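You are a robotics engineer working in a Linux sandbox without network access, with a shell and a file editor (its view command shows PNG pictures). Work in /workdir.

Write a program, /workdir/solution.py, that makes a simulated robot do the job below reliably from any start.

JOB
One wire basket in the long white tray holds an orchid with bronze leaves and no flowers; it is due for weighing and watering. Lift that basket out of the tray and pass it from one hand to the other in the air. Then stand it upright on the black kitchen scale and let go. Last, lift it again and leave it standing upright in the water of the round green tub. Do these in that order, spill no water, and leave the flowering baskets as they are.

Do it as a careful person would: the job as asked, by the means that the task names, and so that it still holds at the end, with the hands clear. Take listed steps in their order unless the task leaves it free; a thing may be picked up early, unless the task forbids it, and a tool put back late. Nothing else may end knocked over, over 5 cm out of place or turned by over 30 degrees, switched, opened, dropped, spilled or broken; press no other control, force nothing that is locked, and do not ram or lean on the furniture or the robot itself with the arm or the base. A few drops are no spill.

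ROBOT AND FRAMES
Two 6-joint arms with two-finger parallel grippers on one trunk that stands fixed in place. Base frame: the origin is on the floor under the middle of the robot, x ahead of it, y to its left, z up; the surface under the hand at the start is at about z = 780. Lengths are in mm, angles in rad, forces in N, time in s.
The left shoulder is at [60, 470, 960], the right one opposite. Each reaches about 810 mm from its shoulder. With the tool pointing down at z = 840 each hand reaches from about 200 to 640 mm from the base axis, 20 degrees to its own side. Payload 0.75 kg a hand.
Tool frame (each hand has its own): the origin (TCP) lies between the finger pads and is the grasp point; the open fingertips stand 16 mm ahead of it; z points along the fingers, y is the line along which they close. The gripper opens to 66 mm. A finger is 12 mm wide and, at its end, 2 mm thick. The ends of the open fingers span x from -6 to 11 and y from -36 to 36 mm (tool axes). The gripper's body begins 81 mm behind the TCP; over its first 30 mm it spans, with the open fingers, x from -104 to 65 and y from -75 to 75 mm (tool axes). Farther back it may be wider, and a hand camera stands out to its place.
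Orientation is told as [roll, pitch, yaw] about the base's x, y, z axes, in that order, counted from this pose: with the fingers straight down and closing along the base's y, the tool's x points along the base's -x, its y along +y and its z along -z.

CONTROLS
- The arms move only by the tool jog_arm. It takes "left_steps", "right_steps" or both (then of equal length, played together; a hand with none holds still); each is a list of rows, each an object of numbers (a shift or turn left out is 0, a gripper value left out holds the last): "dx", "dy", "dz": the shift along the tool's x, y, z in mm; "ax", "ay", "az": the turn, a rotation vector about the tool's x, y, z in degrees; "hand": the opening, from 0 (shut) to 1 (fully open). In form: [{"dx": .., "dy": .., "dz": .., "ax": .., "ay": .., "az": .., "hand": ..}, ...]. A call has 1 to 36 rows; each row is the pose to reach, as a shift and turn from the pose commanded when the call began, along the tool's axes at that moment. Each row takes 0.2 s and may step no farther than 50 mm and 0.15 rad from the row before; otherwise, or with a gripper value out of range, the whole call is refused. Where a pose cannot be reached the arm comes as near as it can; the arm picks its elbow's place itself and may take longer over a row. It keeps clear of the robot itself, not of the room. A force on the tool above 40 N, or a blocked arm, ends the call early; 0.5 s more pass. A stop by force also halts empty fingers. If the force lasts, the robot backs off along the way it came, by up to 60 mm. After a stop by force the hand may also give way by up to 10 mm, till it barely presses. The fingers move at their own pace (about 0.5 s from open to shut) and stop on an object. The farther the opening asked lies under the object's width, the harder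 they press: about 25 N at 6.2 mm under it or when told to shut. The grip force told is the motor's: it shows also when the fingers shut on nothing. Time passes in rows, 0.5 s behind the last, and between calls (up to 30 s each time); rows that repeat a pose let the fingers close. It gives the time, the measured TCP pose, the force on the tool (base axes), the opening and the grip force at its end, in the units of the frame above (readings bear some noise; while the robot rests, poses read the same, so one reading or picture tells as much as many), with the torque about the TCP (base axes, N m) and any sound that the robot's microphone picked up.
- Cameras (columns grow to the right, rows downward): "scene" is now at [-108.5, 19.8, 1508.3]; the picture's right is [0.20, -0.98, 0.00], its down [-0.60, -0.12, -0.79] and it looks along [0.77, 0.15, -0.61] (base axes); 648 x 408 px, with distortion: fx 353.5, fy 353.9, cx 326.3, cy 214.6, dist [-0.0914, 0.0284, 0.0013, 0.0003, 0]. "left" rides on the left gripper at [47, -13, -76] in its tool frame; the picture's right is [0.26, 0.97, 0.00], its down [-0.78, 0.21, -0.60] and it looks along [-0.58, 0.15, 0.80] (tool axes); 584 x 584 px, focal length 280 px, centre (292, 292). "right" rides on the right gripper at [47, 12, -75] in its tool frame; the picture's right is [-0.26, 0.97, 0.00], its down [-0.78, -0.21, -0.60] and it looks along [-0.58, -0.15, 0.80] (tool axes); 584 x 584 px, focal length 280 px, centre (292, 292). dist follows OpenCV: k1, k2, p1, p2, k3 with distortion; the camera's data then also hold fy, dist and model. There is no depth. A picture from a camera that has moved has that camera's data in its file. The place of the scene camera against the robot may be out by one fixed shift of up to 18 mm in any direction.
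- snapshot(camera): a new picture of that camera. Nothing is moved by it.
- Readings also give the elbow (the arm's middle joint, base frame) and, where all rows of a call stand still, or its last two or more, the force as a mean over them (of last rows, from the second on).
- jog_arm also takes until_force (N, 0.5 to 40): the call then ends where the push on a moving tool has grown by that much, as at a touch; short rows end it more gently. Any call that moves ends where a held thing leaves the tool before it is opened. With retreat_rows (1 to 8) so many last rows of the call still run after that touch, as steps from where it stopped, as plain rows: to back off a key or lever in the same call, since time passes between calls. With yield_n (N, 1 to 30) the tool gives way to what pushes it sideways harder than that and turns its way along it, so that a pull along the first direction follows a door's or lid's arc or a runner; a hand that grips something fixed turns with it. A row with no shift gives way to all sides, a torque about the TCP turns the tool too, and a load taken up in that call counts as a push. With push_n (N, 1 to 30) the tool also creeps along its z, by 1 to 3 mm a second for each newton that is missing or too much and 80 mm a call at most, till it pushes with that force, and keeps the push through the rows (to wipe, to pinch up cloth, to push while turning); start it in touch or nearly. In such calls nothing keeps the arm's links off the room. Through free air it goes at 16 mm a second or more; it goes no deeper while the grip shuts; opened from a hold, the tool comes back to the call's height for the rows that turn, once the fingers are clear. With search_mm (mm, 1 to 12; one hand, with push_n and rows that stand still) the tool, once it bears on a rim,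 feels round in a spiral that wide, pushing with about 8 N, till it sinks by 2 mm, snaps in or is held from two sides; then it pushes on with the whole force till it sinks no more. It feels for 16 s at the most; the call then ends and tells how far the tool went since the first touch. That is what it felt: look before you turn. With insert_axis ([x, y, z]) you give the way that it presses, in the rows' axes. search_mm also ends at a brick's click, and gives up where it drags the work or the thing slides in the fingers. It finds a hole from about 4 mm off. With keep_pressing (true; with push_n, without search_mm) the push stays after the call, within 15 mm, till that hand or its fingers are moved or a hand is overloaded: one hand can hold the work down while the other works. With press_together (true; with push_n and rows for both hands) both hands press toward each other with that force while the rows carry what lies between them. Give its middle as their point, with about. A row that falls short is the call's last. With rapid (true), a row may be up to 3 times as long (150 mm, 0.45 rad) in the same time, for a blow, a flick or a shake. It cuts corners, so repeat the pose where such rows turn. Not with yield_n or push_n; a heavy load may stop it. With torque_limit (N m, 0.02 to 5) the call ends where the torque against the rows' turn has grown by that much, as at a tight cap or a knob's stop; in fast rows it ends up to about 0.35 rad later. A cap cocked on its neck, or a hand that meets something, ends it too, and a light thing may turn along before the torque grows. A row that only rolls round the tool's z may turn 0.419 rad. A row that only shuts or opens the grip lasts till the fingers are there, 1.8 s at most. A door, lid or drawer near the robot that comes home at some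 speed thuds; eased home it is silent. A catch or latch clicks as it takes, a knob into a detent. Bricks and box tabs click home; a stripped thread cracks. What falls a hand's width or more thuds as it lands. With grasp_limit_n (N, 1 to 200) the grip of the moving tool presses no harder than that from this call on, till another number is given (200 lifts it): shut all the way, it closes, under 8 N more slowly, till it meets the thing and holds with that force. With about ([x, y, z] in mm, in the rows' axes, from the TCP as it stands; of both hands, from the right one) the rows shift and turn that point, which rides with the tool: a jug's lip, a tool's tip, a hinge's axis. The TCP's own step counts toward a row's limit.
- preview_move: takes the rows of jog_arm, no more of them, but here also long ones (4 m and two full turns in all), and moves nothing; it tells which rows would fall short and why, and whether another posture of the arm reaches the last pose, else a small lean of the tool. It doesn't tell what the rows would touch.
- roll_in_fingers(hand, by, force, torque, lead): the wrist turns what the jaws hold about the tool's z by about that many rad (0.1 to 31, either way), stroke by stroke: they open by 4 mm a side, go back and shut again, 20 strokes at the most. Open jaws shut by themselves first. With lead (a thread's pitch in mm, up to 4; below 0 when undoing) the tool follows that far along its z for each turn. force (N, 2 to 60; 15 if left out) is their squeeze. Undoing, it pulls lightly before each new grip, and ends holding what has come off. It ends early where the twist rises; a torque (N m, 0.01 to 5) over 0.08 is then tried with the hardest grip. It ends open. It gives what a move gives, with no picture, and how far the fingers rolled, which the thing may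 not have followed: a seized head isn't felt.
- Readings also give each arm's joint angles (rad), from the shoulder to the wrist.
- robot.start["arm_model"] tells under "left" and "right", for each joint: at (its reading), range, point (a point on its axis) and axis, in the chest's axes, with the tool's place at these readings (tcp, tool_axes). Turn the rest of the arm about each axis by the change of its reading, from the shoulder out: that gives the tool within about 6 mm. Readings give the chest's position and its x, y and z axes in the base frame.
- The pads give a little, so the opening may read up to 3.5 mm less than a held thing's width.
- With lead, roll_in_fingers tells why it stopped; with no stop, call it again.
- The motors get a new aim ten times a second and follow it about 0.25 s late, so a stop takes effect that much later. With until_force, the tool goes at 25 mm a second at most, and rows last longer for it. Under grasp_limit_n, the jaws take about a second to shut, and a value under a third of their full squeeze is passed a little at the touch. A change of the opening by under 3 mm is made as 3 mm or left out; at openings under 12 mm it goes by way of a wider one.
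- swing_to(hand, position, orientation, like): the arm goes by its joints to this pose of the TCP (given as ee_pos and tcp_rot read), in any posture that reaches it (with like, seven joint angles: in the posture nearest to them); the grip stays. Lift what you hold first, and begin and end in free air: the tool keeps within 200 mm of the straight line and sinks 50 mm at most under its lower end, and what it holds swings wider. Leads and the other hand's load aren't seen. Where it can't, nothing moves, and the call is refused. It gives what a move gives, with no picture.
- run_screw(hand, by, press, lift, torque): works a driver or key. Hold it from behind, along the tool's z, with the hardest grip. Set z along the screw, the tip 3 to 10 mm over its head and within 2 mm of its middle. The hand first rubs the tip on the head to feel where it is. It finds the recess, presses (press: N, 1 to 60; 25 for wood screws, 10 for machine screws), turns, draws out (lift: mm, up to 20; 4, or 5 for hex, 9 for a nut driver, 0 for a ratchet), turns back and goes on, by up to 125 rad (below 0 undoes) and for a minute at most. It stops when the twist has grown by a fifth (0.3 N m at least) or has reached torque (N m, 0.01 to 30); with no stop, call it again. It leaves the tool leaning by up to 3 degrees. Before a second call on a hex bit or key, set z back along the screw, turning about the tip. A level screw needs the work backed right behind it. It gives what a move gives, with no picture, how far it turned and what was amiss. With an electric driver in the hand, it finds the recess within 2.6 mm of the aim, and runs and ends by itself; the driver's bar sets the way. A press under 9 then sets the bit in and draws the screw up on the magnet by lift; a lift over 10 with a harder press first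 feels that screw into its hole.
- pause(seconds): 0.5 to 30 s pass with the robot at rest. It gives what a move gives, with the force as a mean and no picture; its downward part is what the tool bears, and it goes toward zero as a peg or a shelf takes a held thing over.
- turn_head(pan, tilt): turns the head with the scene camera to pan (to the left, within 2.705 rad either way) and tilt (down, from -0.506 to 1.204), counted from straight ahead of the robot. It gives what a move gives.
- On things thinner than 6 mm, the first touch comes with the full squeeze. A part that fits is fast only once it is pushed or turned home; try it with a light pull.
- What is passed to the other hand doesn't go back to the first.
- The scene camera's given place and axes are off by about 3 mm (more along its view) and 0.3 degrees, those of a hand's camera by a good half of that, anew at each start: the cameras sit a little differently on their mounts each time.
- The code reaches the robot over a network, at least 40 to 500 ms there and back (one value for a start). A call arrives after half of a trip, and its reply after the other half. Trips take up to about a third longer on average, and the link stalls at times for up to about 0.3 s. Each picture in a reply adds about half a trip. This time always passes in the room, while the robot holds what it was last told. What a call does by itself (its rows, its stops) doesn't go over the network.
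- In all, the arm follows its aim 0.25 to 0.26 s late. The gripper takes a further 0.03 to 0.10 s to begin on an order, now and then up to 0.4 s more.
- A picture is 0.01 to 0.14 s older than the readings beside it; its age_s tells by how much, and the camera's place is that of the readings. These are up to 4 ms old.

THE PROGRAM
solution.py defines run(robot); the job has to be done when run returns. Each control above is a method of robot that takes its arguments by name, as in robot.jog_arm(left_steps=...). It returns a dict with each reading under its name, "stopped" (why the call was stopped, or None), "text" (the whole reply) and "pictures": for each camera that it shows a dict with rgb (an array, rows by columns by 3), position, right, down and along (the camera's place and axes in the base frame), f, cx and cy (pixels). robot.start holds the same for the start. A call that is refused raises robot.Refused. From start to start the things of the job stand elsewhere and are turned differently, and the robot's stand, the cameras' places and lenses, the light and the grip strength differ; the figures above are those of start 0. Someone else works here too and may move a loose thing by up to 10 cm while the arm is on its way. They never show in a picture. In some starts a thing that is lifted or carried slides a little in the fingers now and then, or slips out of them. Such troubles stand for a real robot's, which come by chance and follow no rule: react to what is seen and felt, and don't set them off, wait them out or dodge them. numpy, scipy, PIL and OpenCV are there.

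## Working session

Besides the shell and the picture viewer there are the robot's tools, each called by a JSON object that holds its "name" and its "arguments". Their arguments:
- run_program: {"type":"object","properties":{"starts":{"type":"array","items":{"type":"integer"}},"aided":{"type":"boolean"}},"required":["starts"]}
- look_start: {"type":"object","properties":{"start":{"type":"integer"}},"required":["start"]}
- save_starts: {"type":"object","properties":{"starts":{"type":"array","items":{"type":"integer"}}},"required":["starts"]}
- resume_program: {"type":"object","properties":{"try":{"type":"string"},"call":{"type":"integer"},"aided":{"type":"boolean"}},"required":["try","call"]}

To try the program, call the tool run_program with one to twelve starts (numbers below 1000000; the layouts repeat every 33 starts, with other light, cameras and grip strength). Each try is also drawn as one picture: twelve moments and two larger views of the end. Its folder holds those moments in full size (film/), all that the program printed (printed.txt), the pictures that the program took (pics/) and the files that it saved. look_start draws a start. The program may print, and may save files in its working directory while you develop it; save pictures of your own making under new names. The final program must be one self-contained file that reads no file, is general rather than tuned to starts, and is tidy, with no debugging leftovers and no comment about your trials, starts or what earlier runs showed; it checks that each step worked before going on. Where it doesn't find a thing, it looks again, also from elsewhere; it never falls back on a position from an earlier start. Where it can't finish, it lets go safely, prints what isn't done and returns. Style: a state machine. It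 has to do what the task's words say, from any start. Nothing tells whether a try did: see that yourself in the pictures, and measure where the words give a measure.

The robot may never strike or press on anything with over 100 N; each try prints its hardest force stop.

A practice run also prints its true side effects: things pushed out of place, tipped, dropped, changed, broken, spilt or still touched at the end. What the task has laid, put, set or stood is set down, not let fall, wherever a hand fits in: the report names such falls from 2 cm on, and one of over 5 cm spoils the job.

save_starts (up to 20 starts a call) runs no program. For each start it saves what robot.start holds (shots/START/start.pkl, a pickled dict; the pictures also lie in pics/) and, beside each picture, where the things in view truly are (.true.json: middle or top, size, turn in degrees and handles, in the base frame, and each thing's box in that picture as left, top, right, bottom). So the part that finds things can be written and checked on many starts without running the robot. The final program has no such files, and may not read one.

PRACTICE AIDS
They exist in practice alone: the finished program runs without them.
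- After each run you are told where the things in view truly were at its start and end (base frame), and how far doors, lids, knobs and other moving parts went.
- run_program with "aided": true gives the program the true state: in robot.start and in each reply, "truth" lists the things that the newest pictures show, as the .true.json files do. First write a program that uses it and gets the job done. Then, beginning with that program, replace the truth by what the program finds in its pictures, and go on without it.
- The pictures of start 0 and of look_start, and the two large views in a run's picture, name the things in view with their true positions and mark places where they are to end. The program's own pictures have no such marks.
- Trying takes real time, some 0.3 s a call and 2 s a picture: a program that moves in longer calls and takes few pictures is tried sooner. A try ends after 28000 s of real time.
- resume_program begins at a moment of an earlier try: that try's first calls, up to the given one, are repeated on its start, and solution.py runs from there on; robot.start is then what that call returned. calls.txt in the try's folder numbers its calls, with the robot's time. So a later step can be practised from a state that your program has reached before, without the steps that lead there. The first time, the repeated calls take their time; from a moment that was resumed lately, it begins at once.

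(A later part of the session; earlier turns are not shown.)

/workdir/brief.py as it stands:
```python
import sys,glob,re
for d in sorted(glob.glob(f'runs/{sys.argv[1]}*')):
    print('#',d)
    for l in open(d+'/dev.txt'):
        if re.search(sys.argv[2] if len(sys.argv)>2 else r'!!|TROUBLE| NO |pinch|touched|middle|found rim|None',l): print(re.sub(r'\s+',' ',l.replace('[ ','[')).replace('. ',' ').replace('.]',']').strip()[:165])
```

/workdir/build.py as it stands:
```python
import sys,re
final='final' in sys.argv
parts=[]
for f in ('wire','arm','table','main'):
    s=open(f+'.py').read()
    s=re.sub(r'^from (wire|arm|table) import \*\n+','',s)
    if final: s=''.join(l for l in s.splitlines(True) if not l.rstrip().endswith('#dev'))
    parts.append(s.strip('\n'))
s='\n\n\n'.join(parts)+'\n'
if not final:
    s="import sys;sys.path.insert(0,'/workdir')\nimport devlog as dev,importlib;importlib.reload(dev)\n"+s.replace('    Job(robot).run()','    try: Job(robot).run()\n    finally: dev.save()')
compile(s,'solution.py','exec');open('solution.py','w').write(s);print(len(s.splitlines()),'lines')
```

```bash
cd /workdir && cat main.py
```

```text
from table import *

# The foot's middle from the collar in the hanger's axes, and the turn of the top ring's plane against them.
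FOOT, RING_TURN = np.array([-3.2, 8.4, -223.0]), np.radians(-12)
# The neck hold: the fingers close loosely on the wires under the collar, so that the loops cannot pass.
NECK, NECK_DIP, NECK_GAP = np.array([-13.0, 0.0, -12.0]), np.radians(-10), 18.0
# The ring hold: the fingers pinch the top ring this far above the collar.
RING_HEIGHT, RING_DIP = 32.0, np.radians(15)
OPEN, REACH, ANY_TURN = 66.0, 860.0, 1.5
TABLE_GAZE, TRAY_GAZE = (-0.1, 0.85), (0.45, 0.62)
STEPS = ('lift the basket out of the tray', 'pass it to the other hand', 'stand it on the scale', 'stand it in the tub')
LIFTED, PASSED, WEIGHED, SOAKING = 1, 2, 3, 4


class Link:
    """Calls the robot and keeps its newest readings."""

    def __init__(self, robot):
        self.robot, self.now = robot, dict(robot.start)

    def call(self, control, **arguments):
        try:
            self.now.update(getattr(self.robot, control)(**arguments))
        except self.robot.Refused as refusal:
            raise Trouble(f'{control} was refused: {refusal}')
        dev.called(self, control, arguments) #dev

    def picture(self, camera):
        self.call('snapshot', camera=camera)
        return self.now['pictures'][camera]


class Job:
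    """The state machine: each state does one step, checks it and returns the next state."""

    def __init__(self, robot):
        self.bot = Link(robot)
        self.left, self.right = Arm(self.bot, 'left'), Arm(self.bot, 'right')
        self.hand = self.left
        self.done = 0
        self.gaze = self.pan = self.tub = None
        self.shift = np.zeros(3)  # from places in the scene picture to places as the right hand reads them
        self.knot = None          # the hanger as last seen, in the base frame
        self.hold = None          # the hanger in the axes of the hand that holds it
        self.ring_height = RING_HEIGHT

    def run(self):
        state, visits = self.prepare, Counter()
        while state:
            visits[state] += 1
            if visits[state] > (25 if state == self.recover else 8):
                state = self.give_up
            dev.state(self, state) #dev
            try:
                state = state()
            except Trouble as trouble:
                print(f'{state.__name__}: {trouble}')
                dev.note(self, f'TROUBLE {trouble}') #dev
                state = self.recover

    # ---- Seeing

    def search(self, name, find, gaze):
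        """Looks with the scene camera, and to the sides if need be, until find has found the thing."""
        for pan, tilt in np.add(gaze, [(0, 0), (0.2, -0.08), (-0.2, 0.08), (0.5, -0.15), (-0.5, -0.15)]).tolist():
            if self.gaze != (pan, tilt):
                self.bot.call('turn_head', pan=pan, tilt=tilt)
                self.gaze = pan, tilt
            view = TableView(self.bot.picture('scene'))
            found = find(view)
            dev.found(self, name, found, view) #dev
            if found is not None:
                return found
        raise Trouble(f'the {name} is not to be seen')

    def region(self, last):
        """Where a thing is sought: as far round its last place as it may be moved, else wherever the hands reach."""
        if last is None:
            return around(self.left.shoulder, REACH + 150) & around(self.right.shoulder, REACH)
        return around(last, 170)

    def find_pan(self):
        self.pan = self.search('scale', lambda view: view.pan(self.region(self.pan)), TABLE_GAZE)
        return self.pan

    def find_tub(self):
        self.tub = self.search('tub', lambda view: view.tub(self.region(self.tub)), TABLE_GAZE)
        return self.tub

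    def standing_basket(self, view):
        """The foot of the flowerless basket: at first the clearest one, later the nearest to its last place."""
        feet = [foot for foot in view.baskets() if view.flowerless(foot) and self.hand.radius(foot) < REACH]
        if self.done:
            places = view.pan(self.region(self.pan)), view.tub(self.region(self.tub))
            feet += [view.rim(place) for place in places if place is not None]
        feet = [foot for foot in feet if foot is not None]
        if self.knot:
            feet.sort(key=lambda foot: np.linalg.norm(foot - self.foot()))
        return feet[0] if feet else None

    def track(self, arm, reach, twist=0.2, lean=0.1):
        """Finds the hanger anew with a hand's camera. A faint fit counts only near where it was expected.
        Which way the ring stands is voted on by all views until it is sure."""
        old, gripped = self.knot, arm.gap() < OPEN / 1.5
        view = WireView(self.bot.picture(arm.side), arm.pose(), arm.gap())
        voting = old.lead < 10 and not gripped
        sight = view.find(old.place, old.axes, reach, ANY_TURN if voting else twist, lean)
        lead = old.lead + voting * sight.lead
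        if voting and abs(sight.axes[:, 0] @ old.axes[:, 0]) < 0.7:
            lead = abs(old.lead - sight.lead)
            if old.lead > sight.lead:
                sight = view.find(sight.place, old.axes, 8, 0.3, lean)
        if gripped:  # little of the hanger shows then, so its distance is better taken from the grip
            ray, ahead = sight.place - view.place, arm.pose()[1][:, 2]
            sight = sight._replace(place=view.place + ray * ((old.place - view.place) @ ahead) / (ray @ ahead))
        moved = np.linalg.norm(sight.place - old.place)
        seen = sight.share > 0.55 or sight.share > np.interp(moved, [6, 30], [0.27, 0.5]) and moved < reach
        dev.seen(self, arm, sight, seen, (old.place, old.axes, reach, ANY_TURN if voting else twist, lean)) #dev
        if seen:
            self.knot = sight._replace(lead=lead)
        return seen

    def expect(self, foot):
        """Assumes an upright basket of unknown turn on this foot."""
        self.knot = Sight(foot - FOOT[2] * UP, np.eye(3), 0.0, 0.0)

    def yaw(self):
        return bearing(self.knot.axes[:, 0])

    def foot(self):
        return self.knot.place + turn(self.yaw() * UP) @ FOOT

    def calibrate(self, z):
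        """Learns from the basket, with its foot at height z, how the scene camera's places lie to the hand's."""
        view = TableView(self.bot.picture('scene'))
        foot = view.rim(np.r_[(self.foot() - self.shift)[:2], z], self.yaw())
        dev.found(self, 'rim', foot, view) #dev
        if foot is not None:
            self.shift = np.clip(self.foot() - foot, -35, 35)

    def note_hold(self):
        p, R = self.hand.pose()
        self.hold = R.T @ (self.knot.place - p), R.T @ self.knot.axes

    def follow_hand(self):
        """Moves the expected hanger along with the hand that holds it."""
        p, R = self.hand.pose()
        self.knot = self.knot._replace(place=p + R @ self.hold[0], axes=R @ self.hold[1])

    def pinching(self):
        return self.hand.gap() < NECK_GAP / 2

    def holding(self):
        """Whether the hanger is surely in the fingers: they feel it, or else the camera sees its neck there."""
        self.follow_hand()
        if self.pinching():
            return self.hand.gap() > 0.8
        if self.hand.squeeze() > 2:
            return True
        p, R = self.hand.pose()
        return self.track(self.hand, 20, 0.4, 0.15) and np.linalg.norm(R.T @ (self.knot.place - p) - NECK) < 25

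    # ---- Moving

    def carry(self, p, R):
        """Carries the basket along a straight line in growing hops, and feels for it after each."""
        for hop in range(60, 600, 60):
            p0, R0 = self.hand.pose()
            share = min(1.0, hop / max(np.linalg.norm(p - p0), 1))
            self.hand.move(p0 + share * (p - p0), turn(share * rotvec(R @ R0.T)) @ R0, step=20)
            self.follow_hand()
            if not self.pinching() and not self.holding():
                raise Trouble('the basket slipped out')
            if share == 1:
                return

    def hover(self, place, find):
        """Brings the held basket over a thing's last place and looks whether that is still there."""
        for _ in range(4):
            self.follow_hand()
            (p, R), foot = self.hand.pose(), self.foot()
            goal = np.r_[(place + self.shift)[:2], foot[2]]
            radial = bearing(goal - self.hand.shoulder)
            swing = turn((radial + np.clip(bearing(R[:, 2]) - radial, -0.35, 0.35) - bearing(R[:, 2])) * UP)
            self.carry(goal + swing @ (p - foot), swing @ R)
            self.hand.move(goal + swing @ (p - foot), swing @ R, within=4)
            last = place
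            try:
                place = find()
            except Trouble:
                self.hand.back_off(130)
                place = find()
                continue
            if np.linalg.norm(place - last) < 10:
                return
        raise Trouble('the place for the basket keeps changing')

    def set_down(self, z):
        """Lowers the held basket onto a surface at height z, lets go and checks that it stands upright."""
        self.follow_hand()
        touched = self.hand.lower(self.foot()[2] - z + 50)
        self.follow_hand()
        dev.note(self, f'touched {touched} at {self.foot()[2] - z:.1f} shift {self.shift}') #dev
        if not touched or self.foot()[2] > z + 35:
            raise Trouble('the basket met something too early' if touched else 'the basket did not touch down')
        self.let_go()
        self.knot = self.knot._replace(axes=turn(self.yaw() * UP))
        if not self.track(self.hand, 50, 0.5) or self.knot.axes[2, 2] < np.cos(0.18) or abs(self.foot()[2] - z) > 35:
            raise Trouble('the basket does not stand upright')

    def let_go(self):
        self.hand.grip(1)
        self.hold = None
        self.hand.back_off(110)

    # ---- States

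    def prepare(self):
        """Takes the right hand out of the view and finds the scale and the tub."""
        self.right.ready(np.radians(25))
        self.find_pan()
        self.find_tub()
        return self.locate

    def locate(self):
        """Finds the basket with the scene camera."""
        in_tray = self.knot is None or self.foot()[1] > self.pan[1] + 120
        self.expect(self.search('basket', self.standing_basket, TRAY_GAZE if in_tray else TABLE_GAZE))
        return self.approach

    def approach(self):
        """Brings the hand's camera in front of the hanger and finds it there."""
        heading = bearing(self.knot.place - self.hand.shoulder)
        if self.hand.pose()[1][2, 2] < -0.5:
            self.hand.ready(heading)
        back = np.clip(self.hand.radius(self.knot.place) - 420, 120, 170)
        for aside in (0, 0.25):
            R = level(heading + aside, NECK_DIP)
            self.hand.move(self.knot.place - R @ NECK - back * level(heading + aside)[:, 2], R)
            if self.track(self.hand, 70) and self.knot.share > 0.55:
                return self.grasp
        return self.locate

    def grasp(self):
        """Moves the fingers round the neck, looking on the way, and closes them on two of its flat sides."""
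        radial = bearing(self.knot.place - self.hand.shoulder)
        limit = np.interp(self.hand.radius(self.knot.place), [760, 790], [0.35, 0])
        heading = radial + np.clip(wrap(self.yaw() + np.pi / 4 - radial, np.pi / 2), -limit, limit)
        R = level(heading, NECK_DIP)
        for back in (100, 45, 0, 0, 0):
            self.hand.move(self.knot.place - R @ NECK - back * level(heading)[:, 2], R, within=None if back else 2)
            if not self.track(self.hand, 35):
                raise Trouble('the hanger is no longer where it was')
            p, axes = self.hand.pose()
            miss = np.linalg.norm(axes.T @ (self.knot.place - p) - NECK)
            if miss < 4:
                break
        if miss > 9:
            raise Trouble('the fingers do not get round the neck')
        self.hand.grip(NECK_GAP / OPEN)
        self.note_hold()
        if self.hand.gap() > NECK_GAP + 12 or not self.holding():
            self.let_go()
            raise Trouble('the fingers missed the neck')
        return self.lift

    def lift(self):
        """Raises the basket clear of the tray's or the tub's rim."""
        self.follow_hand()
        rise = (RIM_Z + 35 if self.done >= PASSED else FLOOR_Z + 95) - self.foot()[2]
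        self.hand.rise(max(rise, 0))
        if not self.holding():
            raise Trouble('the basket did not come up')
        self.done = max(self.done, LIFTED)
        return {LIFTED: self.present, PASSED: self.weigh, WEIGHED: self.soak}[self.done]

    def fold(self):
        """Brings the load in from far out: first round the wrist, clear of the tub, then by folding the arm."""
        for _ in range(8):
            if self.left.joints()[ELBOW] > 1.02:
                return self.present
            p, R = self.left.pose()
            wrist = p - HAND_LENGTH * R[:, 2] - self.left.shoulder
            clear = np.arcsin((self.tub[1] + HAND_LENGTH + 195 - self.left.shoulder[1]) / np.linalg.norm(wrist[:2]))
            waist = max(clear - bearing(wrist), 0)
            yaw = bearing(wrist) + waist - 1.5 - bearing(R[:, 2])
            if yaw < -0.3:
                self.left.flex(-NUDGE, -NUDGE, waist * self.left.axes[WAIST][2], yaw)
            else:
                self.left.draw_in()
            if not self.holding():
                raise Trouble('the basket slipped out')
        raise Trouble('the arm does not fold')

    def present(self):
        """Holds the basket in the air over the scale, with its top ring turned edge-on to the right hand."""
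        if self.left.joints()[ELBOW] < 1:
            return self.fold
        self.follow_hand()
        if self.track(self.left, 15, 0.5, 0.15):
            self.note_hold()
        R = level(-self.spread() / 2 - 0.08, NECK_DIP)
        meeting = self.pan + np.clip([400, 0, PAN_Z] - self.pan, [-70, -30, 0], [0, 30, 0])
        p = meeting + (55 - FOOT[2]) * UP - R @ NECK
        self.carry(np.r_[p[:2], np.clip(self.left.pose()[0][2], p[2], p[2] + 30)], R)
        self.carry(p, R)
        return self.take

    def spread(self):
        """The angle from the left hand's heading to the right hand's at which the ring can be pinched."""
        ring = wrap(self.yaw() + RING_TURN - bearing(self.left.pose()[1][:, 2]), np.pi)
        return np.pi + np.clip(ring, np.radians(-47), np.radians(25))

    def take(self):
        """Pinches the top ring with the right hand."""
        heading = bearing(self.left.pose()[1][:, 2]) + self.spread()
        R, ahead = level(heading, RING_DIP), level(heading)[:, 2]
        self.knot = self.knot._replace(place=self.left.pose()[0] + self.left.pose()[1] @ NECK)
        for back, reach in ((140, 80), (75, 25), (35, 15), (0, 10), (0, 10)):
            p = self.knot.place + self.ring_height * self.knot.axes[:, 2] + (4 - back) * ahead
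            self.right.move(p, R, within=None if back else 2)
            if not self.track(self.right, reach, 0.3, 0.15) and back > 35:
                raise Trouble('the right hand does not see the hanger')
        self.right.grip(0)
        if self.right.gap() > 5:
            self.ring_height += 3
            raise Trouble('the right hand caught the loops')
        return self.hand_over

    def hand_over(self):
        """Tries the pinch over the loosened left fingers, which would catch the loops, then takes them away."""
        p, R = self.right.pose()
        pinch = R.T @ (self.knot.place - p), R.T @ self.knot.axes
        self.follow_hand()
        self.track(self.left, 15, 0.4, 0.15)
        height = self.knot.place[2] - self.left.pose()[0][2]
        self.left.grip(36 / OPEN)
        self.right.move(p + 15 * UP, R, within=3)
        risen = self.track(self.left, 30, 0.6, 0.15) and self.knot.place[2] - self.left.pose()[0][2] > height + 2
        dev.note(self, f'pinch test {risen} {self.knot.place[2] - self.left.pose()[0][2] - height:.1f} gap {self.right.gap()}') #dev
        if not risen and self.right.gap() < 0.8:
            self.left.grip(NECK_GAP / OPEN)
            raise Trouble('the right hand does not hold the ring')
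        self.let_go()
        self.hand, self.hold, self.done = self.right, pinch, PASSED
        self.track(self.left, 25, 0.4, 0.15) #dev
        self.left.move(self.left.shoulder + [340, -110, 160], level(np.radians(-40)))
        return self.weigh

    def weigh(self):
        """Stands the basket on the scale and leaves it alone for a moment."""
        self.follow_hand()
        self.calibrate(self.foot()[2])
        self.hover(self.pan, self.find_pan)
        self.set_down(PAN_Z)
        self.bot.call('pause', seconds=2)
        self.find_pan()
        self.calibrate(PAN_Z)
        if np.abs(self.foot() - self.shift - self.pan)[:2].max() > 38:
            raise Trouble('the basket is not on the middle of the scale')
        self.done = WEIGHED
        return self.grasp

    def soak(self):
        """Stands the basket in the tub."""
        self.hover(self.tub, self.find_tub)
        self.set_down(FLOOR_Z)
        return self.finish

    def finish(self):
        """Takes the hand clear and checks that the basket is in the tub."""
        self.right.back_off(30)
        p, R = self.right.pose()
        self.right.move(p + 130 * UP, level(bearing(R[:, 2])))
        self.find_tub()
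        dev.note(self, f'off the middle {self.foot() - self.shift - self.tub}') #dev
        if np.linalg.norm((self.foot() - self.shift - self.tub)[:2]) > 55:
            raise Trouble('the basket is not in the tub')
        self.done = SOAKING
        print('The basket has been passed, weighed and stands in the tub.')

    def recover(self):
        """Goes on with the basket if it is still held; else draws back and looks for it below."""
        if self.tub is None:
            return self.prepare
        if self.knot is None:
            return self.locate
        if self.hand is self.left and np.linalg.norm(self.right.pose()[0] - self.left.pose()[0]) < 120:
            self.right.grip(1)
            self.right.back_off(130)
        if self.hold:
            if self.holding():
                return self.lift
            if self.pinching():
                self.hand.lower(self.foot()[2] - TABLE_Z + 20)
            self.follow_hand()
        self.hand.grip(1)
        self.hold = None
        self.hand.back_off(max(0, 150 - np.linalg.norm((self.knot.place - self.hand.pose()[0])[:2])))
        on_scale = np.abs(self.foot() - self.pan)[:2].max() < 90
        self.expect(np.r_[self.foot()[:2], PAN_Z if on_scale else FLOOR_Z])
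        return self.approach

    def give_up(self):
        """Sets a held basket down, frees the hands and tells what is left."""
        try:
            if self.hold:
                self.follow_hand()
                self.hand.lower(self.foot()[2] - TABLE_Z + 20)
                self.let_go()
        except Trouble as trouble:
            print(f'letting go: {trouble}')
        print('Not done: ' + '; '.join(STEPS[self.done:]) + '.')


def run(robot):
    Job(robot).run()
```

```bash
cd /workdir && cat wire.py arm.py
```

```text
from collections import Counter, namedtuple

import cv2
import numpy as np
from scipy.interpolate import CubicSpline
from scipy.ndimage import map_coordinates
from scipy.spatial.transform import Rotation


def turn(v):
    return Rotation.from_rotvec(v).as_matrix()


def rotvec(R):
    return Rotation.from_matrix(R).as_rotvec()


def unit(v):
    return v / np.linalg.norm(v, axis=-1, keepdims=True)


UP = np.array([0.0, 0.0, 1.0])
WIRE = 2.6


def hanger_model():
    """Points and tangents along the ring, the four loops and the four hanger wires."""
    a = np.linspace(0, 2 * np.pi, 27)
    curves = [np.c_[12.2 * np.cos(a) - 0.3, 0.7 - 2.6 * np.cos(a), 22.2 + 12.5 * np.sin(a)]]
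    a = np.linspace(-2.2, 2.2, 16)
    out = 15.7 + 12.2 * np.cos(a) + 1.65 * np.sin(a)
    up = 5.9 - 2.6 * np.cos(a) + 7.75 * np.sin(a)
    levels = [-150, -120, -90, -60, -35, -18, -6]
    z = np.linspace(-140, -14, 22)
    spread = CubicSpline(levels, [61.0, 56.6, 45.9, 31.6, 18.0, 9.5, 4.9])(z)
    lean = np.outer(CubicSpline(levels, [9.1, 8.2, 7.2, 5.2, 2.9, 1.55, 0.7])(z), [-0.3, 1])
    for c, s in ((1, 0), (0, 1), (-1, 0), (0, -1)):
        curves.append(np.c_[out * c, out * s, up])
        curves.append(np.c_[np.outer(spread, [c, s]) + lean, z])
    return (np.vstack([(c[1:] + c[:-1]) / 2 for c in curves]),
            unit(np.vstack([c[1:] - c[:-1] for c in curves])))


POINTS, TANGENTS = hanger_model()
KNOT = POINTS[:, 2] > -55
CONE = unit(np.array([0.025, -0.083, 1]))
MARGIN = 110
BRIGHT = np.log(120)

# A hanger as seen: its collar and axes, the share of its wires seen, and the lead over the fit turned by a quarter.
Sight = namedtuple('Sight', 'place axes share lead')


class WireView:
    """Finds the basket's hanger in one picture of a hand camera."""

    def __init__(self, pic, tool, gap):
        self.f, self.centre = pic['f'], np.array([pic['cx'], pic['cy']])
        self.place, self.axes = np.array(pic['position']), np.array([pic['right'], pic['down'], pic['along']])
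        self.eye, self.to_tool, self.gap = (self.place - tool[0]) @ tool[1], self.axes @ tool[1], gap
        white = pic['rgb'].min(axis=2).astype(np.float32)
        self.grey = cv2.GaussianBlur(np.log(white + 20), (0, 0), 0.7)
        grain = np.abs(self.grey - cv2.GaussianBlur(self.grey, (0, 0), 2.5))
        self.noise = 0.05 + 4 * cv2.medianBlur(np.clip(grain * 1000, 0, 255).astype(np.uint8), 41) / 1000
        self.size = np.array(white.shape[::-1])

    def pixels(self, P):
        return P[..., :2] / np.maximum(P[..., 2:], 5) * self.f + self.centre

    def behind_fingers(self, P):
        """Which points of the camera's frame the hand's own wedge-shaped fingers hide."""
        rays = P @ self.to_tool
        thickness = np.array([0, 4, 9, 15] * 2)[:, None]
        faces = np.repeat([-1, 1], 4)[:, None] * (self.gap / 2 + thickness)
        share = (faces - self.eye[1]) / (rays[:, 1] + 1e-9)
        x, back = self.eye[0] + share * rays[:, 0], 15 - self.eye[2] - share * rays[:, 2]
        inside = (back > 3 * thickness - 6 * (thickness > 0)) & (x > -0.19 * back) & (x < 9.5 + 0.27 * back)
        return (inside & (share > 0) & (share < 1)).any(0)

    def outline(self, R, t):
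        """Pixels, normals and widths of the model's wires, and which of them can be seen."""
        P = POINTS @ R.T + t
        u = self.pixels(P)
        d = (self.pixels(P + 0.1 * TANGENTS @ R.T) - u) * P[:, 2:] / (0.1 * self.f)
        seen = (np.linalg.norm(d, axis=1) > 0.3) & (P[:, 2] > 25) & (u > 4).all(1) & (u < self.size - 5).all(1)
        d = unit(d + 1e-9)
        return u, np.c_[-d[:, 1], d[:, 0]], WIRE * self.f / np.maximum(P[:, 2], 25), seen & ~self.behind_fingers(P)

    @staticmethod
    def evidence(left, middle, right, noise):
        """0 to 1: how clearly a line stands out lighter than its sides, or darker against a bright ground."""
        low, high = np.minimum(left, right), np.maximum(left, right)
        light = middle - 0.75 * high - 0.25 * low
        dark = (0.75 * low + 0.25 * high - middle) * np.clip((low - BRIGHT) / 0.25, 0, 1)
        line = np.maximum(np.maximum(light, dark), 0)
        return line ** 2 / (line ** 2 + noise ** 2)

    def line_maps(self, width):
        """Half-size maps of line evidence for eight directions."""
        maps = []
        for a in np.arange(8) * np.pi / 8:
            n = np.array([np.cos(a), np.sin(a)])
            y, x = np.mgrid[-7:8, -7:8]
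            across, along = x * n[0] + y * n[1], y * n[0] - x * n[1]
            kernel = np.exp(-0.5 * (across / (0.2 * width + 0.2)) ** 2 - 0.5 * (along / 2.2) ** 2)
            g = cv2.filter2D(self.grey, -1, (kernel / kernel.sum()).astype(np.float32))
            sides = [cv2.warpAffine(g, np.c_[np.eye(2), s * n * (width / 2 + 2)], tuple(self.size),
                                    borderMode=cv2.BORDER_REPLICATE) for s in (-1, 1)]
            e = self.evidence(sides[0], g, sides[1], self.noise).astype(np.float32)
            e = cv2.GaussianBlur(cv2.dilate(e, np.ones((3, 3))), (0, 0), 1.5)
            maps.append(cv2.resize(e - cv2.blur(e, (41, 41)), None, fx=0.5, fy=0.5, interpolation=cv2.INTER_AREA))
        return np.pad(maps, ((0, 0), (MARGIN, MARGIN), (MARGIN, MARGIN)))

    def slide(self, maps, R, t, span):
        """Shifts the knot by up to 2 * span pixels to where it matches best: votes, rotation, place."""
        u, n, _, seen = self.outline(R, t)
        use = seen & KNOT
        bins = np.round(np.arctan2(n[use, 1], n[use, 0]) / (np.pi / 8)).astype(int) % 8
        votes = np.zeros((2 * span + 1,) * 2, np.float32)
        for b, (x, y) in zip(bins, (u[use] / 2).astype(int) + MARGIN - span):
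            votes += maps[b, y:y + 2 * span + 1, x:x + 2 * span + 1]
        _, best, _, (x, y) = cv2.minMaxLoc(votes)
        return best, R, t + np.array([x - span, y - span, 0]) * 2 * t[2] / self.f

    def match(self, R, t, search):
        """For each model point the nearest wire across it: pixel, normal, evidence and whether it is in view."""
        u, n, w, seen = self.outline(R, t)
        shifts = np.arange(-search, search + 0.01, 0.33)

        def grey(off):
            p = u[:, None] + n[:, None] * (shifts + off[:, None])[..., None]
            return map_coordinates(self.grey, [p[..., 1], p[..., 0]], order=1, mode='nearest')

        noise = map_coordinates(self.noise, [u[:, 1], u[:, 0]], order=0, mode='nearest')[:, None]
        middle = (grey(-0.3 * w) + grey(0 * w) + grey(0.3 * w)) / 3
        left, right = grey(-w / 2 - 1.8), grey(w / 2 + 1.8)
        e = self.evidence(left, middle, right, noise)
        j = (e * np.abs(2 * middle - left - right) * np.exp(-0.5 * (shifts / search) ** 2)).argmax(1)
        return u + n * shifts[j][:, None], n, e[np.arange(len(j)), j] * seen, seen

    def refine(self, R, t, up, lean, searches):
        """Fits the pose to the wires. The basket's axis is expected within about lean rad of up."""
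        for search in searches:
            search *= max(1, 110 / np.linalg.norm(t)) if search > 2 else 1
            q, n, e, _ = self.match(R, t, search)
            for _ in range(3):
                arm = POINTS @ R.T
                P = arm + t
                depth = np.maximum(P[:, 2:], 5)
                miss = ((self.pixels(P) - q) * n).sum(1)
                g = np.c_[n, -(n * P[:, :2] / depth).sum(1)] * self.f / depth
                J = np.c_[np.cross(arm, g), g]
                w = e ** 2 / (1 + (2.5 * miss / search) ** 2)
                A, b = J.T @ (J * w[:, None]) + np.diag([50.0] * 3 + [0.01] * 3), -J.T @ (w * miss)
                A[:3, :3] += (np.eye(3) - np.outer(up, up)) * (2.5 / lean) ** 2
                b[:3] += np.cross(R[:, 2], up) * (2.5 / lean) ** 2
                x = np.linalg.solve(A, b)
                R, t = turn(x[:3]) @ R, t + x[3:]
        return self.rate(R, t) + (R, t)

    def rate(self, R, t):
        """How much wire the pose explains, with overlapping wires counted once, and the share seen of the knot."""
        u, n, e, seen = self.match(R, t, 0.7)
        close = np.exp(-((u[:, None] - u) ** 2).sum(-1) / (4 * self.f / np.linalg.norm(t)) ** 2) * (n @ n.T) ** 2
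        weight = seen * np.where(KNOT, 1, 0.6) / close.sum(1)
        return (weight * (e - 0.2)).sum(), (weight * e)[KNOT].sum() / max(weight[KNOT].sum(), 25)

    def find(self, place, axes, reach, twist, lean):
        """The best fit within reach mm of a pose of the base frame, and within twist rad about its axis."""
        R, t = self.axes @ axes, self.axes @ (place - self.place)
        if t[2] < 30:
            return Sight(place, axes, 0.0, 0.0)
        up, best = R[:, 2], lambda fit: fit[0]
        across = unit(np.cross(up, t))
        maps = self.line_maps(WIRE * self.f / t[2])
        steps = int(min(reach / np.linalg.norm(t), 0.35) / 0.07 + 0.5)
        scales = np.exp(0.07 * np.arange(-steps, steps + 1))
        span = int(np.clip(reach * self.f / t[2] / 2, 6, MARGIN))
        leans = (-lean, 0, lean)
        turns = np.linspace(-twist, twist, 2 * int(twist / 0.25) + 3)
        turned = [turn(across * pitch) @ R @ turn(CONE * a) for a in turns for pitch in leans]
        votes = sorted((max((self.slide(maps, Rt, t * s, span) for s in scales), key=best) for Rt in turned), key=best)
        places = []
        for _, _, other in votes[::-1]:
            if len(places) < 3 and all(np.linalg.norm(unit(other) - unit(p)) > 0.05 for p in places):
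                places.append(other)
        fits = [self.refine(Rt, t, up, lean, (7, 5, 4, 3, 2)) for Rt in turned]
        for t in places:
            starts = [max((self.slide(maps, turn(unit(t) * roll) @ Rt, t * s, 6) for roll in leans
                           for s in (0.9, 0.95, 1, 1.05, 1.1)), key=best) for Rt in turned]
            fits += [self.refine(Rc, tc, up, lean, (5, 4, 3, 2)) for _, Rc, tc in sorted(starts, key=best)[-12:]]
        quarters = range(4 if twist > 1 else 1)
        for _ in range(2):
            _, _, R, t = max(fits, key=best)
            fits += [self.refine(R @ turn(CONE * (quarter * np.pi / 2 + a)), t * s, up, lean, (5, 3, 2, 1.5))
                     for quarter in quarters for a, s in ((0, 1), (-0.12, 1), (0.12, 1), (0, 0.95), (0, 1.05))]
        score, share, R, t = max(fits, key=best)
        crosswise = max((fit[0] for fit in fits if abs(fit[2][:, 0] @ R[:, 0]) < 0.5), default=0)
        return Sight(self.axes.T @ t + self.place, self.axes.T @ R, share, score - crosswise)
from wire import *

TOOL_DOWN = np.diag([-1.0, 1.0, -1.0])
WAIST, SHOULDER, ELBOW = 0, 1, 3
HAND_LENGTH, FOREARM = 200.0, 290.0
NUDGE = 0.002  # rad: a turn that only decides on which side of its friction a joint rests


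def level(heading, dip=0.0):
    """Tool axes with the fingers pointing along a heading, closing sideways, the camera below them."""
    return turn(UP * heading) @ turn([0, dip - np.pi / 2, 0]) @ TOOL_DOWN


def bearing(v):
    return np.arctan2(v[1], v[0])


def wrap(angle, period=2 * np.pi):
    return (angle + period / 2) % period - period / 2


class Trouble(Exception):
    """A step did not work out."""


class Arm:
    """Moves one arm along joint paths and leads each joint by the lag that its friction causes."""

    def __init__(self, bot, side):
        self.bot, self.side = bot, side
        model = bot.now['arm_model'][side]
        self.zero, self.limits = np.array(model['at']), np.array(model['range'])
        chest = np.array(bot.now['chest position'])
        self.points, self.axes = np.array(model['point']) + chest, np.array(model['axis'])
        self.tool = np.array(model['tcp']) + chest, np.array(model['tool_axes']).T
        self.shoulder = self.points[SHOULDER]
        self.lag = {1: np.radians([-0.1, 0.6, 0, 0.1, 0, 0.2, 0]), -1: np.radians([0.1, 2.0, 0, 0.8, 0, 0.5, 0])}
        self.aim = self.pose()
        self.aim_joints = self.joints()

    def joints(self):
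        return np.array(self.bot.now[self.side + '_joint angles'])

    def pose(self):
        R = Rotation.from_euler('xyz', self.bot.now[self.side + '_tcp_rot']).as_matrix() @ TOOL_DOWN
        return np.array(self.bot.now[self.side + '_ee_pos']), R

    def gap(self):
        return self.bot.now[self.side + '_finger_gap']

    def squeeze(self):
        return self.bot.now[self.side + '_gripper_force']

    def forward(self, q):
        """The tool's place and axes at joint angles q, and the Jacobian."""
        R, t, points, axes = np.eye(3), np.zeros(3), [], []
        for point, axis, Rj in zip(self.points, self.axes, turn(self.axes * (q - self.zero)[:, None])):
            points.append(R @ point + t)
            axes.append(R @ axis)
            R, t = R @ Rj, t + R @ (point - Rj @ point)
        p = R @ self.tool[0] + t
        return p, R @ self.tool[1], np.vstack([np.cross(axes, p - points).T, HAND_LENGTH * np.array(axes).T])

    def inverse(self, p, R, q):
        """Joint angles near q for a pose, or None where the arm does not reach it."""
        for _ in range(150):
            pq, Rq, J = self.forward(q)
            miss = np.r_[p - pq, HAND_LENGTH * rotvec(R @ Rq.T)]
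            if np.linalg.norm(miss) < 0.03:
                return q
            step = J.T @ np.linalg.solve(J @ J.T + 30 * np.eye(6), miss)
            q = np.clip(q + step * min(1, 0.25 / np.abs(step).max()), *self.limits.T)
        return q if np.linalg.norm(miss) < 1 else None

    def posture(self, p, R):
        """Joint angles for a level pose, with the elbow up and the forearm unflipped."""
        waist = bearing(p - self.shoulder) * self.axes[WAIST][2]
        return self.inverse(p, R, np.array([waist, 0.2, 0, 2, 0, -0.7, 0]))

    def radius(self, p):
        return np.linalg.norm((p - self.shoulder)[:2])

    def ready(self, heading):
        """Swings by the joints to a level pose well above the table."""
        R = level(heading)
        angles = Rotation.from_matrix(R @ TOOL_DOWN.T @ turn([0, 1e-4, 0])).as_euler('xyz')
        for reach, height in ((420, 170), (480, 200), (400, 130)):
            p = self.shoulder + reach * R[:, 2] + height * UP
            q = self.posture(p, R)
            try:
                self.bot.call('swing_to', hand=self.side, position=p.tolist(), orientation=angles.tolist(), like=q.tolist())
            except Trouble:
                continue
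            self.aim, self.aim_joints = (p, R), q
            return self.check()
        raise Trouble(f'the {self.side} hand cannot swing to a level pose')

    def check(self):
        """Whether the last call ran through. Joint friction reads as a large force on a stretched arm,
        so only there a stop by force is no trouble."""
        stopped = self.bot.now['stopped']
        if not stopped and 'out of reach' not in self.bot.now['text']:
            return True
        self.aim, self.aim_joints = self.pose(), self.joints()
        if stopped and 'force' in stopped and self.joints()[ELBOW] < 1.25:
            return False
        raise Trouble(stopped or f'the {self.side} hand fell short')

    def follow(self, path):
        """Plays a list of joint angles, about one a row, and tells whether they all ran."""
        lead = self.joints() - self.aim_joints
        way = np.zeros(7)
        aims, last = [], self.joints()
        for q in path:
            moving = np.abs(q - last) > 0.0006
            way[moving] = np.sign(q - last)[moving]
            last = np.where(moving, q, last)
            goal = q - np.where(way > 0, self.lag[1], np.where(way < 0, self.lag[-1], lead))
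            before = aims[-1] if aims else self.aim_joints
            (p0, R0, _), (p1, R1, _) = self.forward(before), self.forward(goal)
            parts = int(max(np.linalg.norm(p1 - p0) / 42, np.linalg.norm(rotvec(R1 @ R0.T)) / 0.12, np.abs(goal - before).max() / 0.2)) + 1
            aims += [before + (goal - before) * (k + 1) / parts for k in range(parts)]
        aims += aims[-1:] * 2
        if not all(self.play(aims[first:first + 36]) for first in range(0, len(aims), 36)):
            return False
        lag = self.joints() - self.aim_joints
        for s in (1, -1):
            self.lag[s] = np.where(way == s, np.clip(lag, -0.07, 0.07), self.lag[s])
        self.lag[1], self.lag[-1] = np.minimum(self.lag[1], lag), np.maximum(self.lag[-1], lag)
        return True

    def play(self, aims):
        p0, R0 = self.aim
        rows = []
        for q in aims:
            p, R, _ = self.forward(q)
            values = np.r_[R0.T @ (p - p0), np.degrees(rotvec(R0.T @ R))]
            rows.append(dict(zip(('dx', 'dy', 'dz', 'ax', 'ay', 'az'), values.tolist())))
        self.bot.call('jog_arm', **{self.side + '_steps': rows})
        self.aim, self.aim_joints = (p, R), aims[-1]
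        return self.check()

    def move(self, p, R, step=30.0, within=None):
        """Moves the tool along a straight line, gently at both ends, and trims it to within so many mm."""
        stops = 0
        for _ in range(5):
            path = [self.joints()]
            p0, R0, _ = self.forward(path[0])
            w = rotvec(R @ R0.T)
            pace = step if path[0][ELBOW] > 1.1 else min(step, 12)
            n = int(1.4 * max(np.linalg.norm(p - p0), 250 * np.linalg.norm(w)) / pace) + 1
            for share in (1 - np.cos(np.pi * np.arange(1, n + 1) / n)) / 2:
                path.append(self.inverse(p0 + (p - p0) * share, turn(w * share) @ R0, path[-1]))
                if path[-1] is None:
                    raise Trouble(f'the {self.side} hand cannot reach {p.round()}')
            if not self.follow(path[1:]):
                stops += 1
                if stops == 3:
                    raise Trouble(f'the {self.side} hand is stopped again and again')
            elif within is None or np.linalg.norm(self.pose()[0] - p) < within:
                return

    def back_off(self, distance):
        p, R = self.pose()
        if distance > 0:
            self.move(p - distance * level(bearing(R[:, 2]))[:, 2], R, step=20)

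    def flex(self, shoulder, elbow, waist=0.0, yaw=0.0):
        """Turns these joints by so many rad, while the wrist keeps the tool level and turns it by yaw."""
        start, R = self.joints(), self.pose()[1]
        path, change = [start], np.array([waist, shoulder, 0, elbow])
        for share in np.linspace(0, 1, int(max(abs(shoulder) / 0.015, abs(elbow) / 0.025, abs(yaw) / 0.05)) + 2)[1:]:
            q = np.r_[start[:4] + np.where(np.abs(change) > NUDGE, share, 1) * change, path[-1][4:]]
            for _ in range(20):
                _, now, J = self.forward(q)
                wrist = J[3:, 4:] / HAND_LENGTH
                miss = rotvec(turn(share * yaw * UP) @ R @ now.T)
                q[4:] += np.clip(np.linalg.solve(wrist.T @ wrist + 1e-3 * np.eye(3), wrist.T @ miss), -0.2, 0.2)
            path.append(np.clip(q, *self.limits.T))
        self.follow(path[1:])

    def rise(self, height):
        """Raises the tool. Far out the shoulder cannot lift a load, so there the elbow does it alone."""
        p, R = self.pose()
        if self.radius(p) < 690:
            return self.move(p + height * UP, R, step=20, within=6)
        for _ in range(4):
            missing, elbow = p[2] + height - self.pose()[0][2], self.joints()[ELBOW]
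            if missing > 6 and elbow > 0.4:
                self.flex(-NUDGE, -min(missing / FOREARM, elbow - 0.35))

    def draw_in(self):
        """Folds a stretched arm a little. Friction reads as a large force there if shoulder and elbow turn
        against each other, so they take turns: both up, then both down."""
        height = self.pose()[0][2]
        self.flex(-0.12, -NUDGE)
        self.flex(NUDGE, max(self.pose()[0][2] - height - 10, 10) / FOREARM)

    def lower(self, depth):
        """Sinks in short steps by depth at most, and tells whether the tool came to rest on something."""
        p, R = self.pose()
        self.move(p - 10 * UP, R)
        lag, q, heights = self.joints() - self.aim_joints, self.joints(), [self.pose()[0][2]] * 2
        for z in np.arange(heights[0] - 6, p[2] - depth - 6, -6):
            q = self.inverse(np.r_[p[:2], z], R, q)
            if q is None or not self.play([q - lag] * 2):
                raise Trouble(f'the {self.side} hand cannot go lower')
            heights.append(self.pose()[0][2])
            dev.lowered(self, heights[-2] - heights[-1]) #dev
            if heights[-3] - heights[-1] < 3 and (heights[0] - heights[-1] > 8 or heights[-1] - z > 24):
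                self.play([self.inverse(np.r_[p[:2], z + 9], R, q) - lag] * 2)
                return True
        return False

    def grip(self, opening):
        self.bot.call('jog_arm', **{self.side + '_steps': [{'hand': opening}] * 3})
        self.check()
```

```bash
cd /workdir && cat table.py devlog.py edit.py show.py mv.py; python3 brief.py 013
```

```text
from arm import *

TABLE_Z, PAN_Z, FLOOR_Z, RIM_Z = 780.0, 798.0, 784.0, 883.0
CELL = 2.5
GRID = np.stack(np.meshgrid(np.arange(100, 1150, CELL), np.arange(-650, 1050, CELL), indexing='ij'), axis=-1)
PATCH = np.stack(np.meshgrid(*[np.arange(-80, 81) * CELL] * 2, indexing='ij'), axis=-1)
RADIUS = np.linalg.norm(PATCH, axis=-1)


def ramp(value, low, high):
    return np.clip((value - low) / (high - low), 0, 1).astype(np.float32)


def mean_over(image, shape):
    """The mean of a top view over a shape laid around each of its cells."""
    return cv2.filter2D(image, -1, (shape / shape.sum()).astype(np.float32), borderType=cv2.BORDER_CONSTANT)


def outlined(image, beyond):
    """How well a top view fills a shape up to its edge and no farther; beyond is the distance out from that edge."""
    return mean_over(image, (beyond < 0) * (0.2 + (beyond > -20))) - mean_over(image, (beyond > 0) & (beyond < 20))


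def around(place, radius):
    return np.linalg.norm(GRID - place[:2], axis=-1) < radius


def peak(score):
    cell = np.unravel_index(score.argmax(), score.shape)
    return score[cell], GRID[cell]


class TableView:
    """Finds things in one picture of the scene camera, by way of top views of level planes."""

    def __init__(self, pic):
        self.pic, self.eye = pic, np.array(pic['position'])
        self.axes = np.array([pic['right'], pic['down'], pic['along']])
        rgb = pic['rgb'].astype(np.float32)
        light = rgb.mean(axis=2)
        white = np.percentile(light, 94)
        tint = np.median((rgb / (light[..., None] + 1))[(light > 0.55 * white) & (rgb.max(axis=2) < 245)], axis=0)
        self.rgb = rgb / tint / white

    def pixels(self, P):
        C = (P - self.eye) @ self.axes.T
        x, y = np.moveaxis(np.clip(C[..., :2] / np.maximum(C[..., 2:], 1), -1.6, 1.6), -1, 0)
        k1, k2, p1, p2, k3 = self.pic.get('dist', [0] * 5)
        r2 = x * x + y * y
        radial = 1 + r2 * (k1 + r2 * (k2 + r2 * k3))
        u = self.pic['cx'] + self.pic['f'] * (x * radial + 2 * p1 * x * y + p2 * (r2 + 2 * x * x))
        v = self.pic['cy'] + self.pic.get('fy', self.pic['f']) * (y * radial + p1 * (r2 + 2 * y * y) + 2 * p2 * x * y)
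        return np.stack([u, v], axis=-1).astype(np.float32)

    def plan(self, z):
        """The red, green and blue planes of the top view at height z."""
        u = self.pixels(np.dstack([GRID, np.full(GRID.shape[:2], z)]))
        return np.moveaxis(cv2.remap(self.rgb.astype(np.float32), u, None, cv2.INTER_LINEAR), -1, 0)

    def carried(self, P, z):
        """Where points appear in the top view at height z."""
        return (self.eye + (P - self.eye) * (self.eye[2] - z) / (self.eye[2] - P[..., 2:]))[..., :2]

    def pan(self, region):
        """The middle of the scale's pan: a black oblong on the white table, with the display at its near end."""
        dark = ramp(self.plan((TABLE_Z + PAN_Z) / 2).mean(axis=0), 0.55, 0.35)
        fits = []
        for angle in np.radians(np.arange(-45, 46, 5)):
            along = np.array([np.cos(angle), np.sin(angle)])
            beyond = np.maximum(np.abs(PATCH @ along) - 115, np.abs(PATCH @ [-along[1], along[0]]) - 86)
            fits.append(peak(region * outlined(dark, beyond)) + (along,))
        score, middle, along = max(fits, key=lambda fit: fit[0])
        self.score = score #dev
        return np.r_[middle + 18 * along, PAN_Z] if score > 0.42 else None

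    def tub(self, region):
        """The middle of the tub's floor: the outline of a mint green, tapering wall, which dark things may hide."""
        r, g, b = self.plan(RIM_Z)
        mint = ramp((g - r) / (g + 0.01), 0.04, 0.1) * ramp(b / (g + 0.01), 0.7, 0.8) * ramp(g - b, -0.02, 0.01) * ramp(g, 0.15, 0.25)
        hidden = (1 - mint) * ramp(g, 0.5, 0.4)
        share, middle = peak(region * mean_over(mint, RADIUS < 100))
        near = around(middle, 100)
        for _ in range(2):
            foot = self.carried(np.r_[middle, TABLE_Z], RIM_Z) - middle
            beyond = np.min([np.linalg.norm(PATCH - s * foot, axis=-1) - 100 + 30 * s for s in np.linspace(0, 1, 9)], axis=0)
            score, middle = peak(near * outlined(mint + 0.5 * hidden, beyond))
        self.score = score, share #dev
        return np.r_[middle, FLOOR_Z] if score > 0.35 and share > 0.25 else None

    def rim(self, foot, yaw=None):
        """Where the foot of an upright basket is that stands about at foot, by the white wire of its rim."""
        light = np.log(self.plan(foot[2] + 70).min(axis=0) + 0.1)
        wires = ramp(cv2.morphologyEx(light, cv2.MORPH_TOPHAT, (RADIUS[77:-77, 77:-77] < 8).astype(np.uint8)), 0.05, 0.5)
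        corners = 0 if yaw is None else np.cos(4 * (np.arctan2(PATCH[..., 1], PATCH[..., 0]) - yaw))
        off = np.abs(RADIUS - 55 - 5 * corners)
        score = mean_over(wires, off < 2.5) - mean_over(wires, (off > 5) & (off < 12))
        score, middle = peak(score * around(foot, 45))
        self.score = score #dev
        return np.r_[middle, foot[2]] if score > 0.15 else None

    def baskets(self):
        """Feet of the baskets on a white ground, strongest first: brown patches with white all round them."""
        r, g, b = self.plan(FLOOR_Z + 30)
        ground = cv2.morphologyEx(cv2.blur(g, (5, 5)), cv2.MORPH_CLOSE, (RADIUS[45:-45, 45:-45] < 85).astype(np.uint8))
        brown = ramp(g / (ground + 0.01), 0.65, 0.35) * ramp(ground, 0.45, 0.6) * ramp((r - b) / (r + 0.1), -0.02, 0.1)
        brown *= ramp(r - g, -0.02, 0.01)
        score = mean_over(brown, RADIUS < 45)
        feet = []
        self.dbg = score.copy(); self.scores = [] #dev
        while score.max() > 0.3:
            self.scores.append(score.max()) #dev
            middle = peak(score)[1]
            rise = self.carried(np.r_[middle, FLOOR_Z + 60], FLOOR_Z + 30) - middle
            beyond = np.min([np.linalg.norm(PATCH - s * rise, axis=-1) - 40 for s in np.linspace(-1, 1, 7)], axis=0)
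            front = (beyond > 0) & (beyond < 20) & (PATCH @ rise < 0)
            foot = peak(around(middle, 80) * (mean_over(brown, beyond < 0) - mean_over(brown, front)))[1]
            feet.append(np.r_[foot, FLOOR_Z])
            for point in [middle, foot, foot + rise, foot + 2 * rise]:
                score[around(point, 90)] = 0
        return feet

    def flowerless(self, foot):
        """Whether the space round a basket is all in view and shows no pink or red flowers."""
        r, g, b = np.moveaxis(self.rgb, -1, 0)
        petals = np.argwhere((r - g > 0.2) & (r > 1.45 * g) & (b > 0.93 * g))[:, ::-1]
        size = np.linalg.norm(foot - self.eye) / self.pic['f']
        stem = self.pixels(foot + np.outer(np.arange(40, 260, 10), UP))
        apart = np.linalg.norm(stem[:, None] - petals, axis=-1).min(axis=0) * size
        border = np.minimum(stem, r.shape[::-1] - stem).min() * size
        return border > 100 and (apart < 115).sum() * size ** 2 < 120
import pickle,numpy as np
np.set_printoptions(precision=1,suppress=True,linewidth=170)
log=[];moves=[];G={};out=[]
def print(*a): out.append(' '.join(map(str,a)))
def bear(v): return np.degrees(np.arctan2(v[1],v[0]))
def strip(d): return {a:b for a,b in d.items() if a not in('pictures','truth')}
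def thing(now,n):
    t=[t for t in now.get('truth') or [] if t['name']==n]
    return t[0] if t else None
def tb(now):
    b=thing(now,'bronze wing basket')
    if not b: return ''
    return f" TRUE {np.array(b['handles'][0])} yaw {b['yaw']+45:.0f} tilt {b['tilt']} foot {b['foot_top_z'][0]:.0f}"
def called(link,name,kw):
    now=link.now;moves.append((name,kw,strip(now)))
    if name=='snapshot': log.append(dict(cam=kw['camera'],tag=G.get('state',''),pic=now['pictures'][kw['camera']],truth=now.get('truth'),r=strip(now),call=len(moves)))
    snd=[l for l in now['text'].split('\n') if 'sound' in l]
    if now['stopped'] or snd: print('!!',len(moves),name,(now['stopped'] or '')[:90],snd)
def state(job,s):
    G['state']=s.__name__;n=job.bot.now
    print(f"== {s.__name__} t={n['time']:.0f} call {len(moves)} gaps {n['left_finger_gap']} {n['right_finger_gap']} N {n['left_gripper_force']} {n['right_gripper_force']}")
def found(job,name,f,view):
    now=job.bot.now;t=thing(now,{'scale':'kitchen scale pan','tub':'soak tub'}.get(name,'bronze wing basket'))
    t=t and np.array(t.get('top') or t['centre'])
    print(f' [{len(log)-1}] found',name,f,' '.join('%.2f'%x for x in np.ravel(getattr(view,'score',0))),'' if t is None or f is None else f'err {(f-t)[:2]}',tb(now) if name!='basket' else '')
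    log[-1]['found']=(name,f)
def seen(job,A,S,ok,prior):
    log[-1]['fit']=tuple(S);log[-1]['prior']=prior;p,R=A.pose()
    print(f' [{len(log)-1}] {A.side[0].upper()} {"ok" if ok else "NO"} %.2f %.0f'%(S.share,S.lead),S.place,'d%.0f'%np.linalg.norm(S.place-prior[0]),'tool',R.T@(S.place-p),'yaw %.0f'%bear(S.axes[:,0]),'up',S.axes[:2,2]*57.3,'head %.0f'%bear(R[:,2]),'gap',A.gap(),tb(job.bot.now))
def note(job,text): print(' ',text,G.pop('low',''))
def lowered(A,b): G['low']=G.get('low','')+' %.0f'%b
def save():
    open('dev.txt','w').write('\n'.join(out)+'\n');pickle.dump((log,moves),open('log.pkl','wb'))
def edit(f,*pairs):
    s=open(f).read()
    for p in pairs:
        if len(p)==2:
            assert s.count(p[0])==1,(f,s.count(p[0]),p[0][:70]);s=s.replace(*p)
        else:
            assert s.count(p[0])==1,(f,s.count(p[0]),p[0][:70]);a=s.index(p[0]);b=s.index(p[1],a) if p[1] else len(s);s=s[:a]+p[2]+s[b:]
    open(f,'w').write(s)
import sys,glob;sys.path.insert(0,'/workdir')
from wire import *
import pickle
log,moves=pickle.load(open(glob.glob(f'runs/{sys.argv[1]}/log.pkl')[0],'rb'))
idx=[int(a) for a in sys.argv[2:]]
if not idx: print([(i,l['cam'][0],l['tag']) for i,l in enumerate(log)]);sys.exit()
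ims=[]
for i in idx:
    l=log[i];pic=l['pic'];im=pic['rgb'][:,:,::-1].copy()
    if 'fit' in l:
        p,R=l['fit'][:2];P=(POINTS@R.T+p-pic['position'])@np.array([pic['right'],pic['down'],pic['along']]).T;u=P[:,:2]/P[:,2:]*pic['f']+292
        for x,y in u: cv2.circle(im,(int(x+.5),int(y+.5)),1,(0,0,255),-1)
    if l['cam']!='scene': im=im[::-1,::-1].copy()
    else: im=np.pad(im[:,32:616],((88,88),(0,0),(0,0)))
    cv2.putText(im,f"{i} {l['cam']} {l['tag']} "+('%.2f'%l['fit'][2] if 'fit' in l else ''),(5,20),0,.6,(0,255,255),2);ims.append(im)
n=3 if len(ims)!=4 else 2
while len(ims)%n and len(ims)>n: ims.append(ims[0]*0)
cv2.imwrite('v/a.png',np.vstack([np.hstack(ims[i:i+n]) for i in range(0,len(ims),n)]))
import sys,glob,pickle,numpy as np
np.set_printoptions(precision=0,suppress=True,linewidth=200)
log,moves=pickle.load(open(glob.glob(f'runs/{sys.argv[1]}/log.pkl')[0],'rb'))
a,b=int(sys.argv[2]),int(sys.argv[3])
for i,(n,kw,r) in enumerate(moves,1):
    if not a<=i<=b or n in('snapshot','turn_head','pause'): continue
    s=kw.get('hand') or ('left' if 'left_steps' in kw else 'right');rows=kw.get(s+'_steps',[{}]);l=rows[-1]
    print(i,s[0],'t%.0f'%r['time'],len(rows),np.array([l.get(k,0) for k in('dx','dy','dz','ax','ay','az')]),'->',np.array(r[s+'_ee_pos']),'q',np.degrees(r[s+'_joint angles'])[[0,1,3,4,5,6]],'F',np.array(r[s+'_contact_force']),'gap',r[s+'_finger_gap'],(r['stopped'] or '')[:48],'short' if 'out of reach' in r['text'] else '')
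# runs/013_start1
pinch test True 11.0 gap 1.9
[16] found rim [367.5 42.5 863.8] 0.15 err [-3.5 4.5] TRUE [371 41 1089] yaw 111 tilt 4 foot 861
touched True at 2.2 shift [-10.1 -10.6 0 ] 5 6 7 6 6 5 7 5 6 3 0
[20] found rim [385 70 798] 0.33 err [-7 3] TRUE [400 71 1021] yaw 94 tilt 0 foot 798
touched True at 2.5 shift [-6 -5.6 1.6] 5 6 6 6 7 6 5 7 5 6 7 6 7 6 5 4 6 6 6 6 0 -0
off the middle [ 6 -14.6 4 ]
# runs/013_start2
pinch test True 9.5 gap 0.0
[16] found rim [372.5 30 856.3] 0.24 err [0.5 2 ] TRUE [375 30 1089] yaw 114 tilt 3 foot 862
touched True at -1.8 shift [-15.9 0.6 0 ] 6 4 7 6 7 6 6 7 2 0
[20] found rim [382.5 75 798 ] 0.26 err [-7.5 -3 ] TRUE [398 82 1021] yaw 96 tilt 0 foot 798
touched True at -4.4 shift [-10 10.3 -7.9] 6 6 6 6 7 5 6 6 6 5 6 7 5 6 6 7 5 5 6 6 3 -0
off the middle [-1.6 -0.9 8.8]
# runs/013_start4
pinch test True 4.6 gap 2.0
[16] found rim None 0.13 TRUE [399 56 1097] yaw -107 tilt 6 foot 868
touched True at -4.5 shift [0 0 0] 5 7 6 5 6 6 8 7 6 4 1 0
[20] found rim [400 65 798] 0.35 err [3 7] TRUE [389 57 1021] yaw -106 tilt 0 foot 798
touched True at -7.5 shift [-22 -1.4 -10.7] 6 6 6 6 7 6 5 6 5 7 6 6 5 6 6 6 6 5 5 5 7 3 0 1
off the middle [-4.4 1.4 0.6]
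# runs/013_start5
!! 19 jog_arm stopped in row 5 (left hand): the force on the tool passed its limit at 40 N (the readings []
!! 20 jog_arm stopped in row 4 (left hand): the force on the tool passed its limit at 40 N (the readings []
pinch test False -0.4 gap 2.2
[16] found rim None 0.13 TRUE [390 53 1097] yaw 111 tilt 1 foot 873
touched True at 2.7 shift [0 0 0] 3 4 7 6 6 7 6 6 7 6 7 6 3 0
[20] found rim [382.5 97.5 798 ] 0.28 err [-4.5 10.5] TRUE [395 91 1021] yaw 91 tilt 0 foot 798
touched True at 2.1 shift [ 0.5 -20.8 5.7] 5 6 7 5 6 6 6 7 5 6 6 4 7 6 7 4 7 6 6 6 6 -0 -0
off the middle [-4.3 -9.2 -0.7]
```

```bash
cd /workdir && python3 build.py
```

```text
966 lines
```

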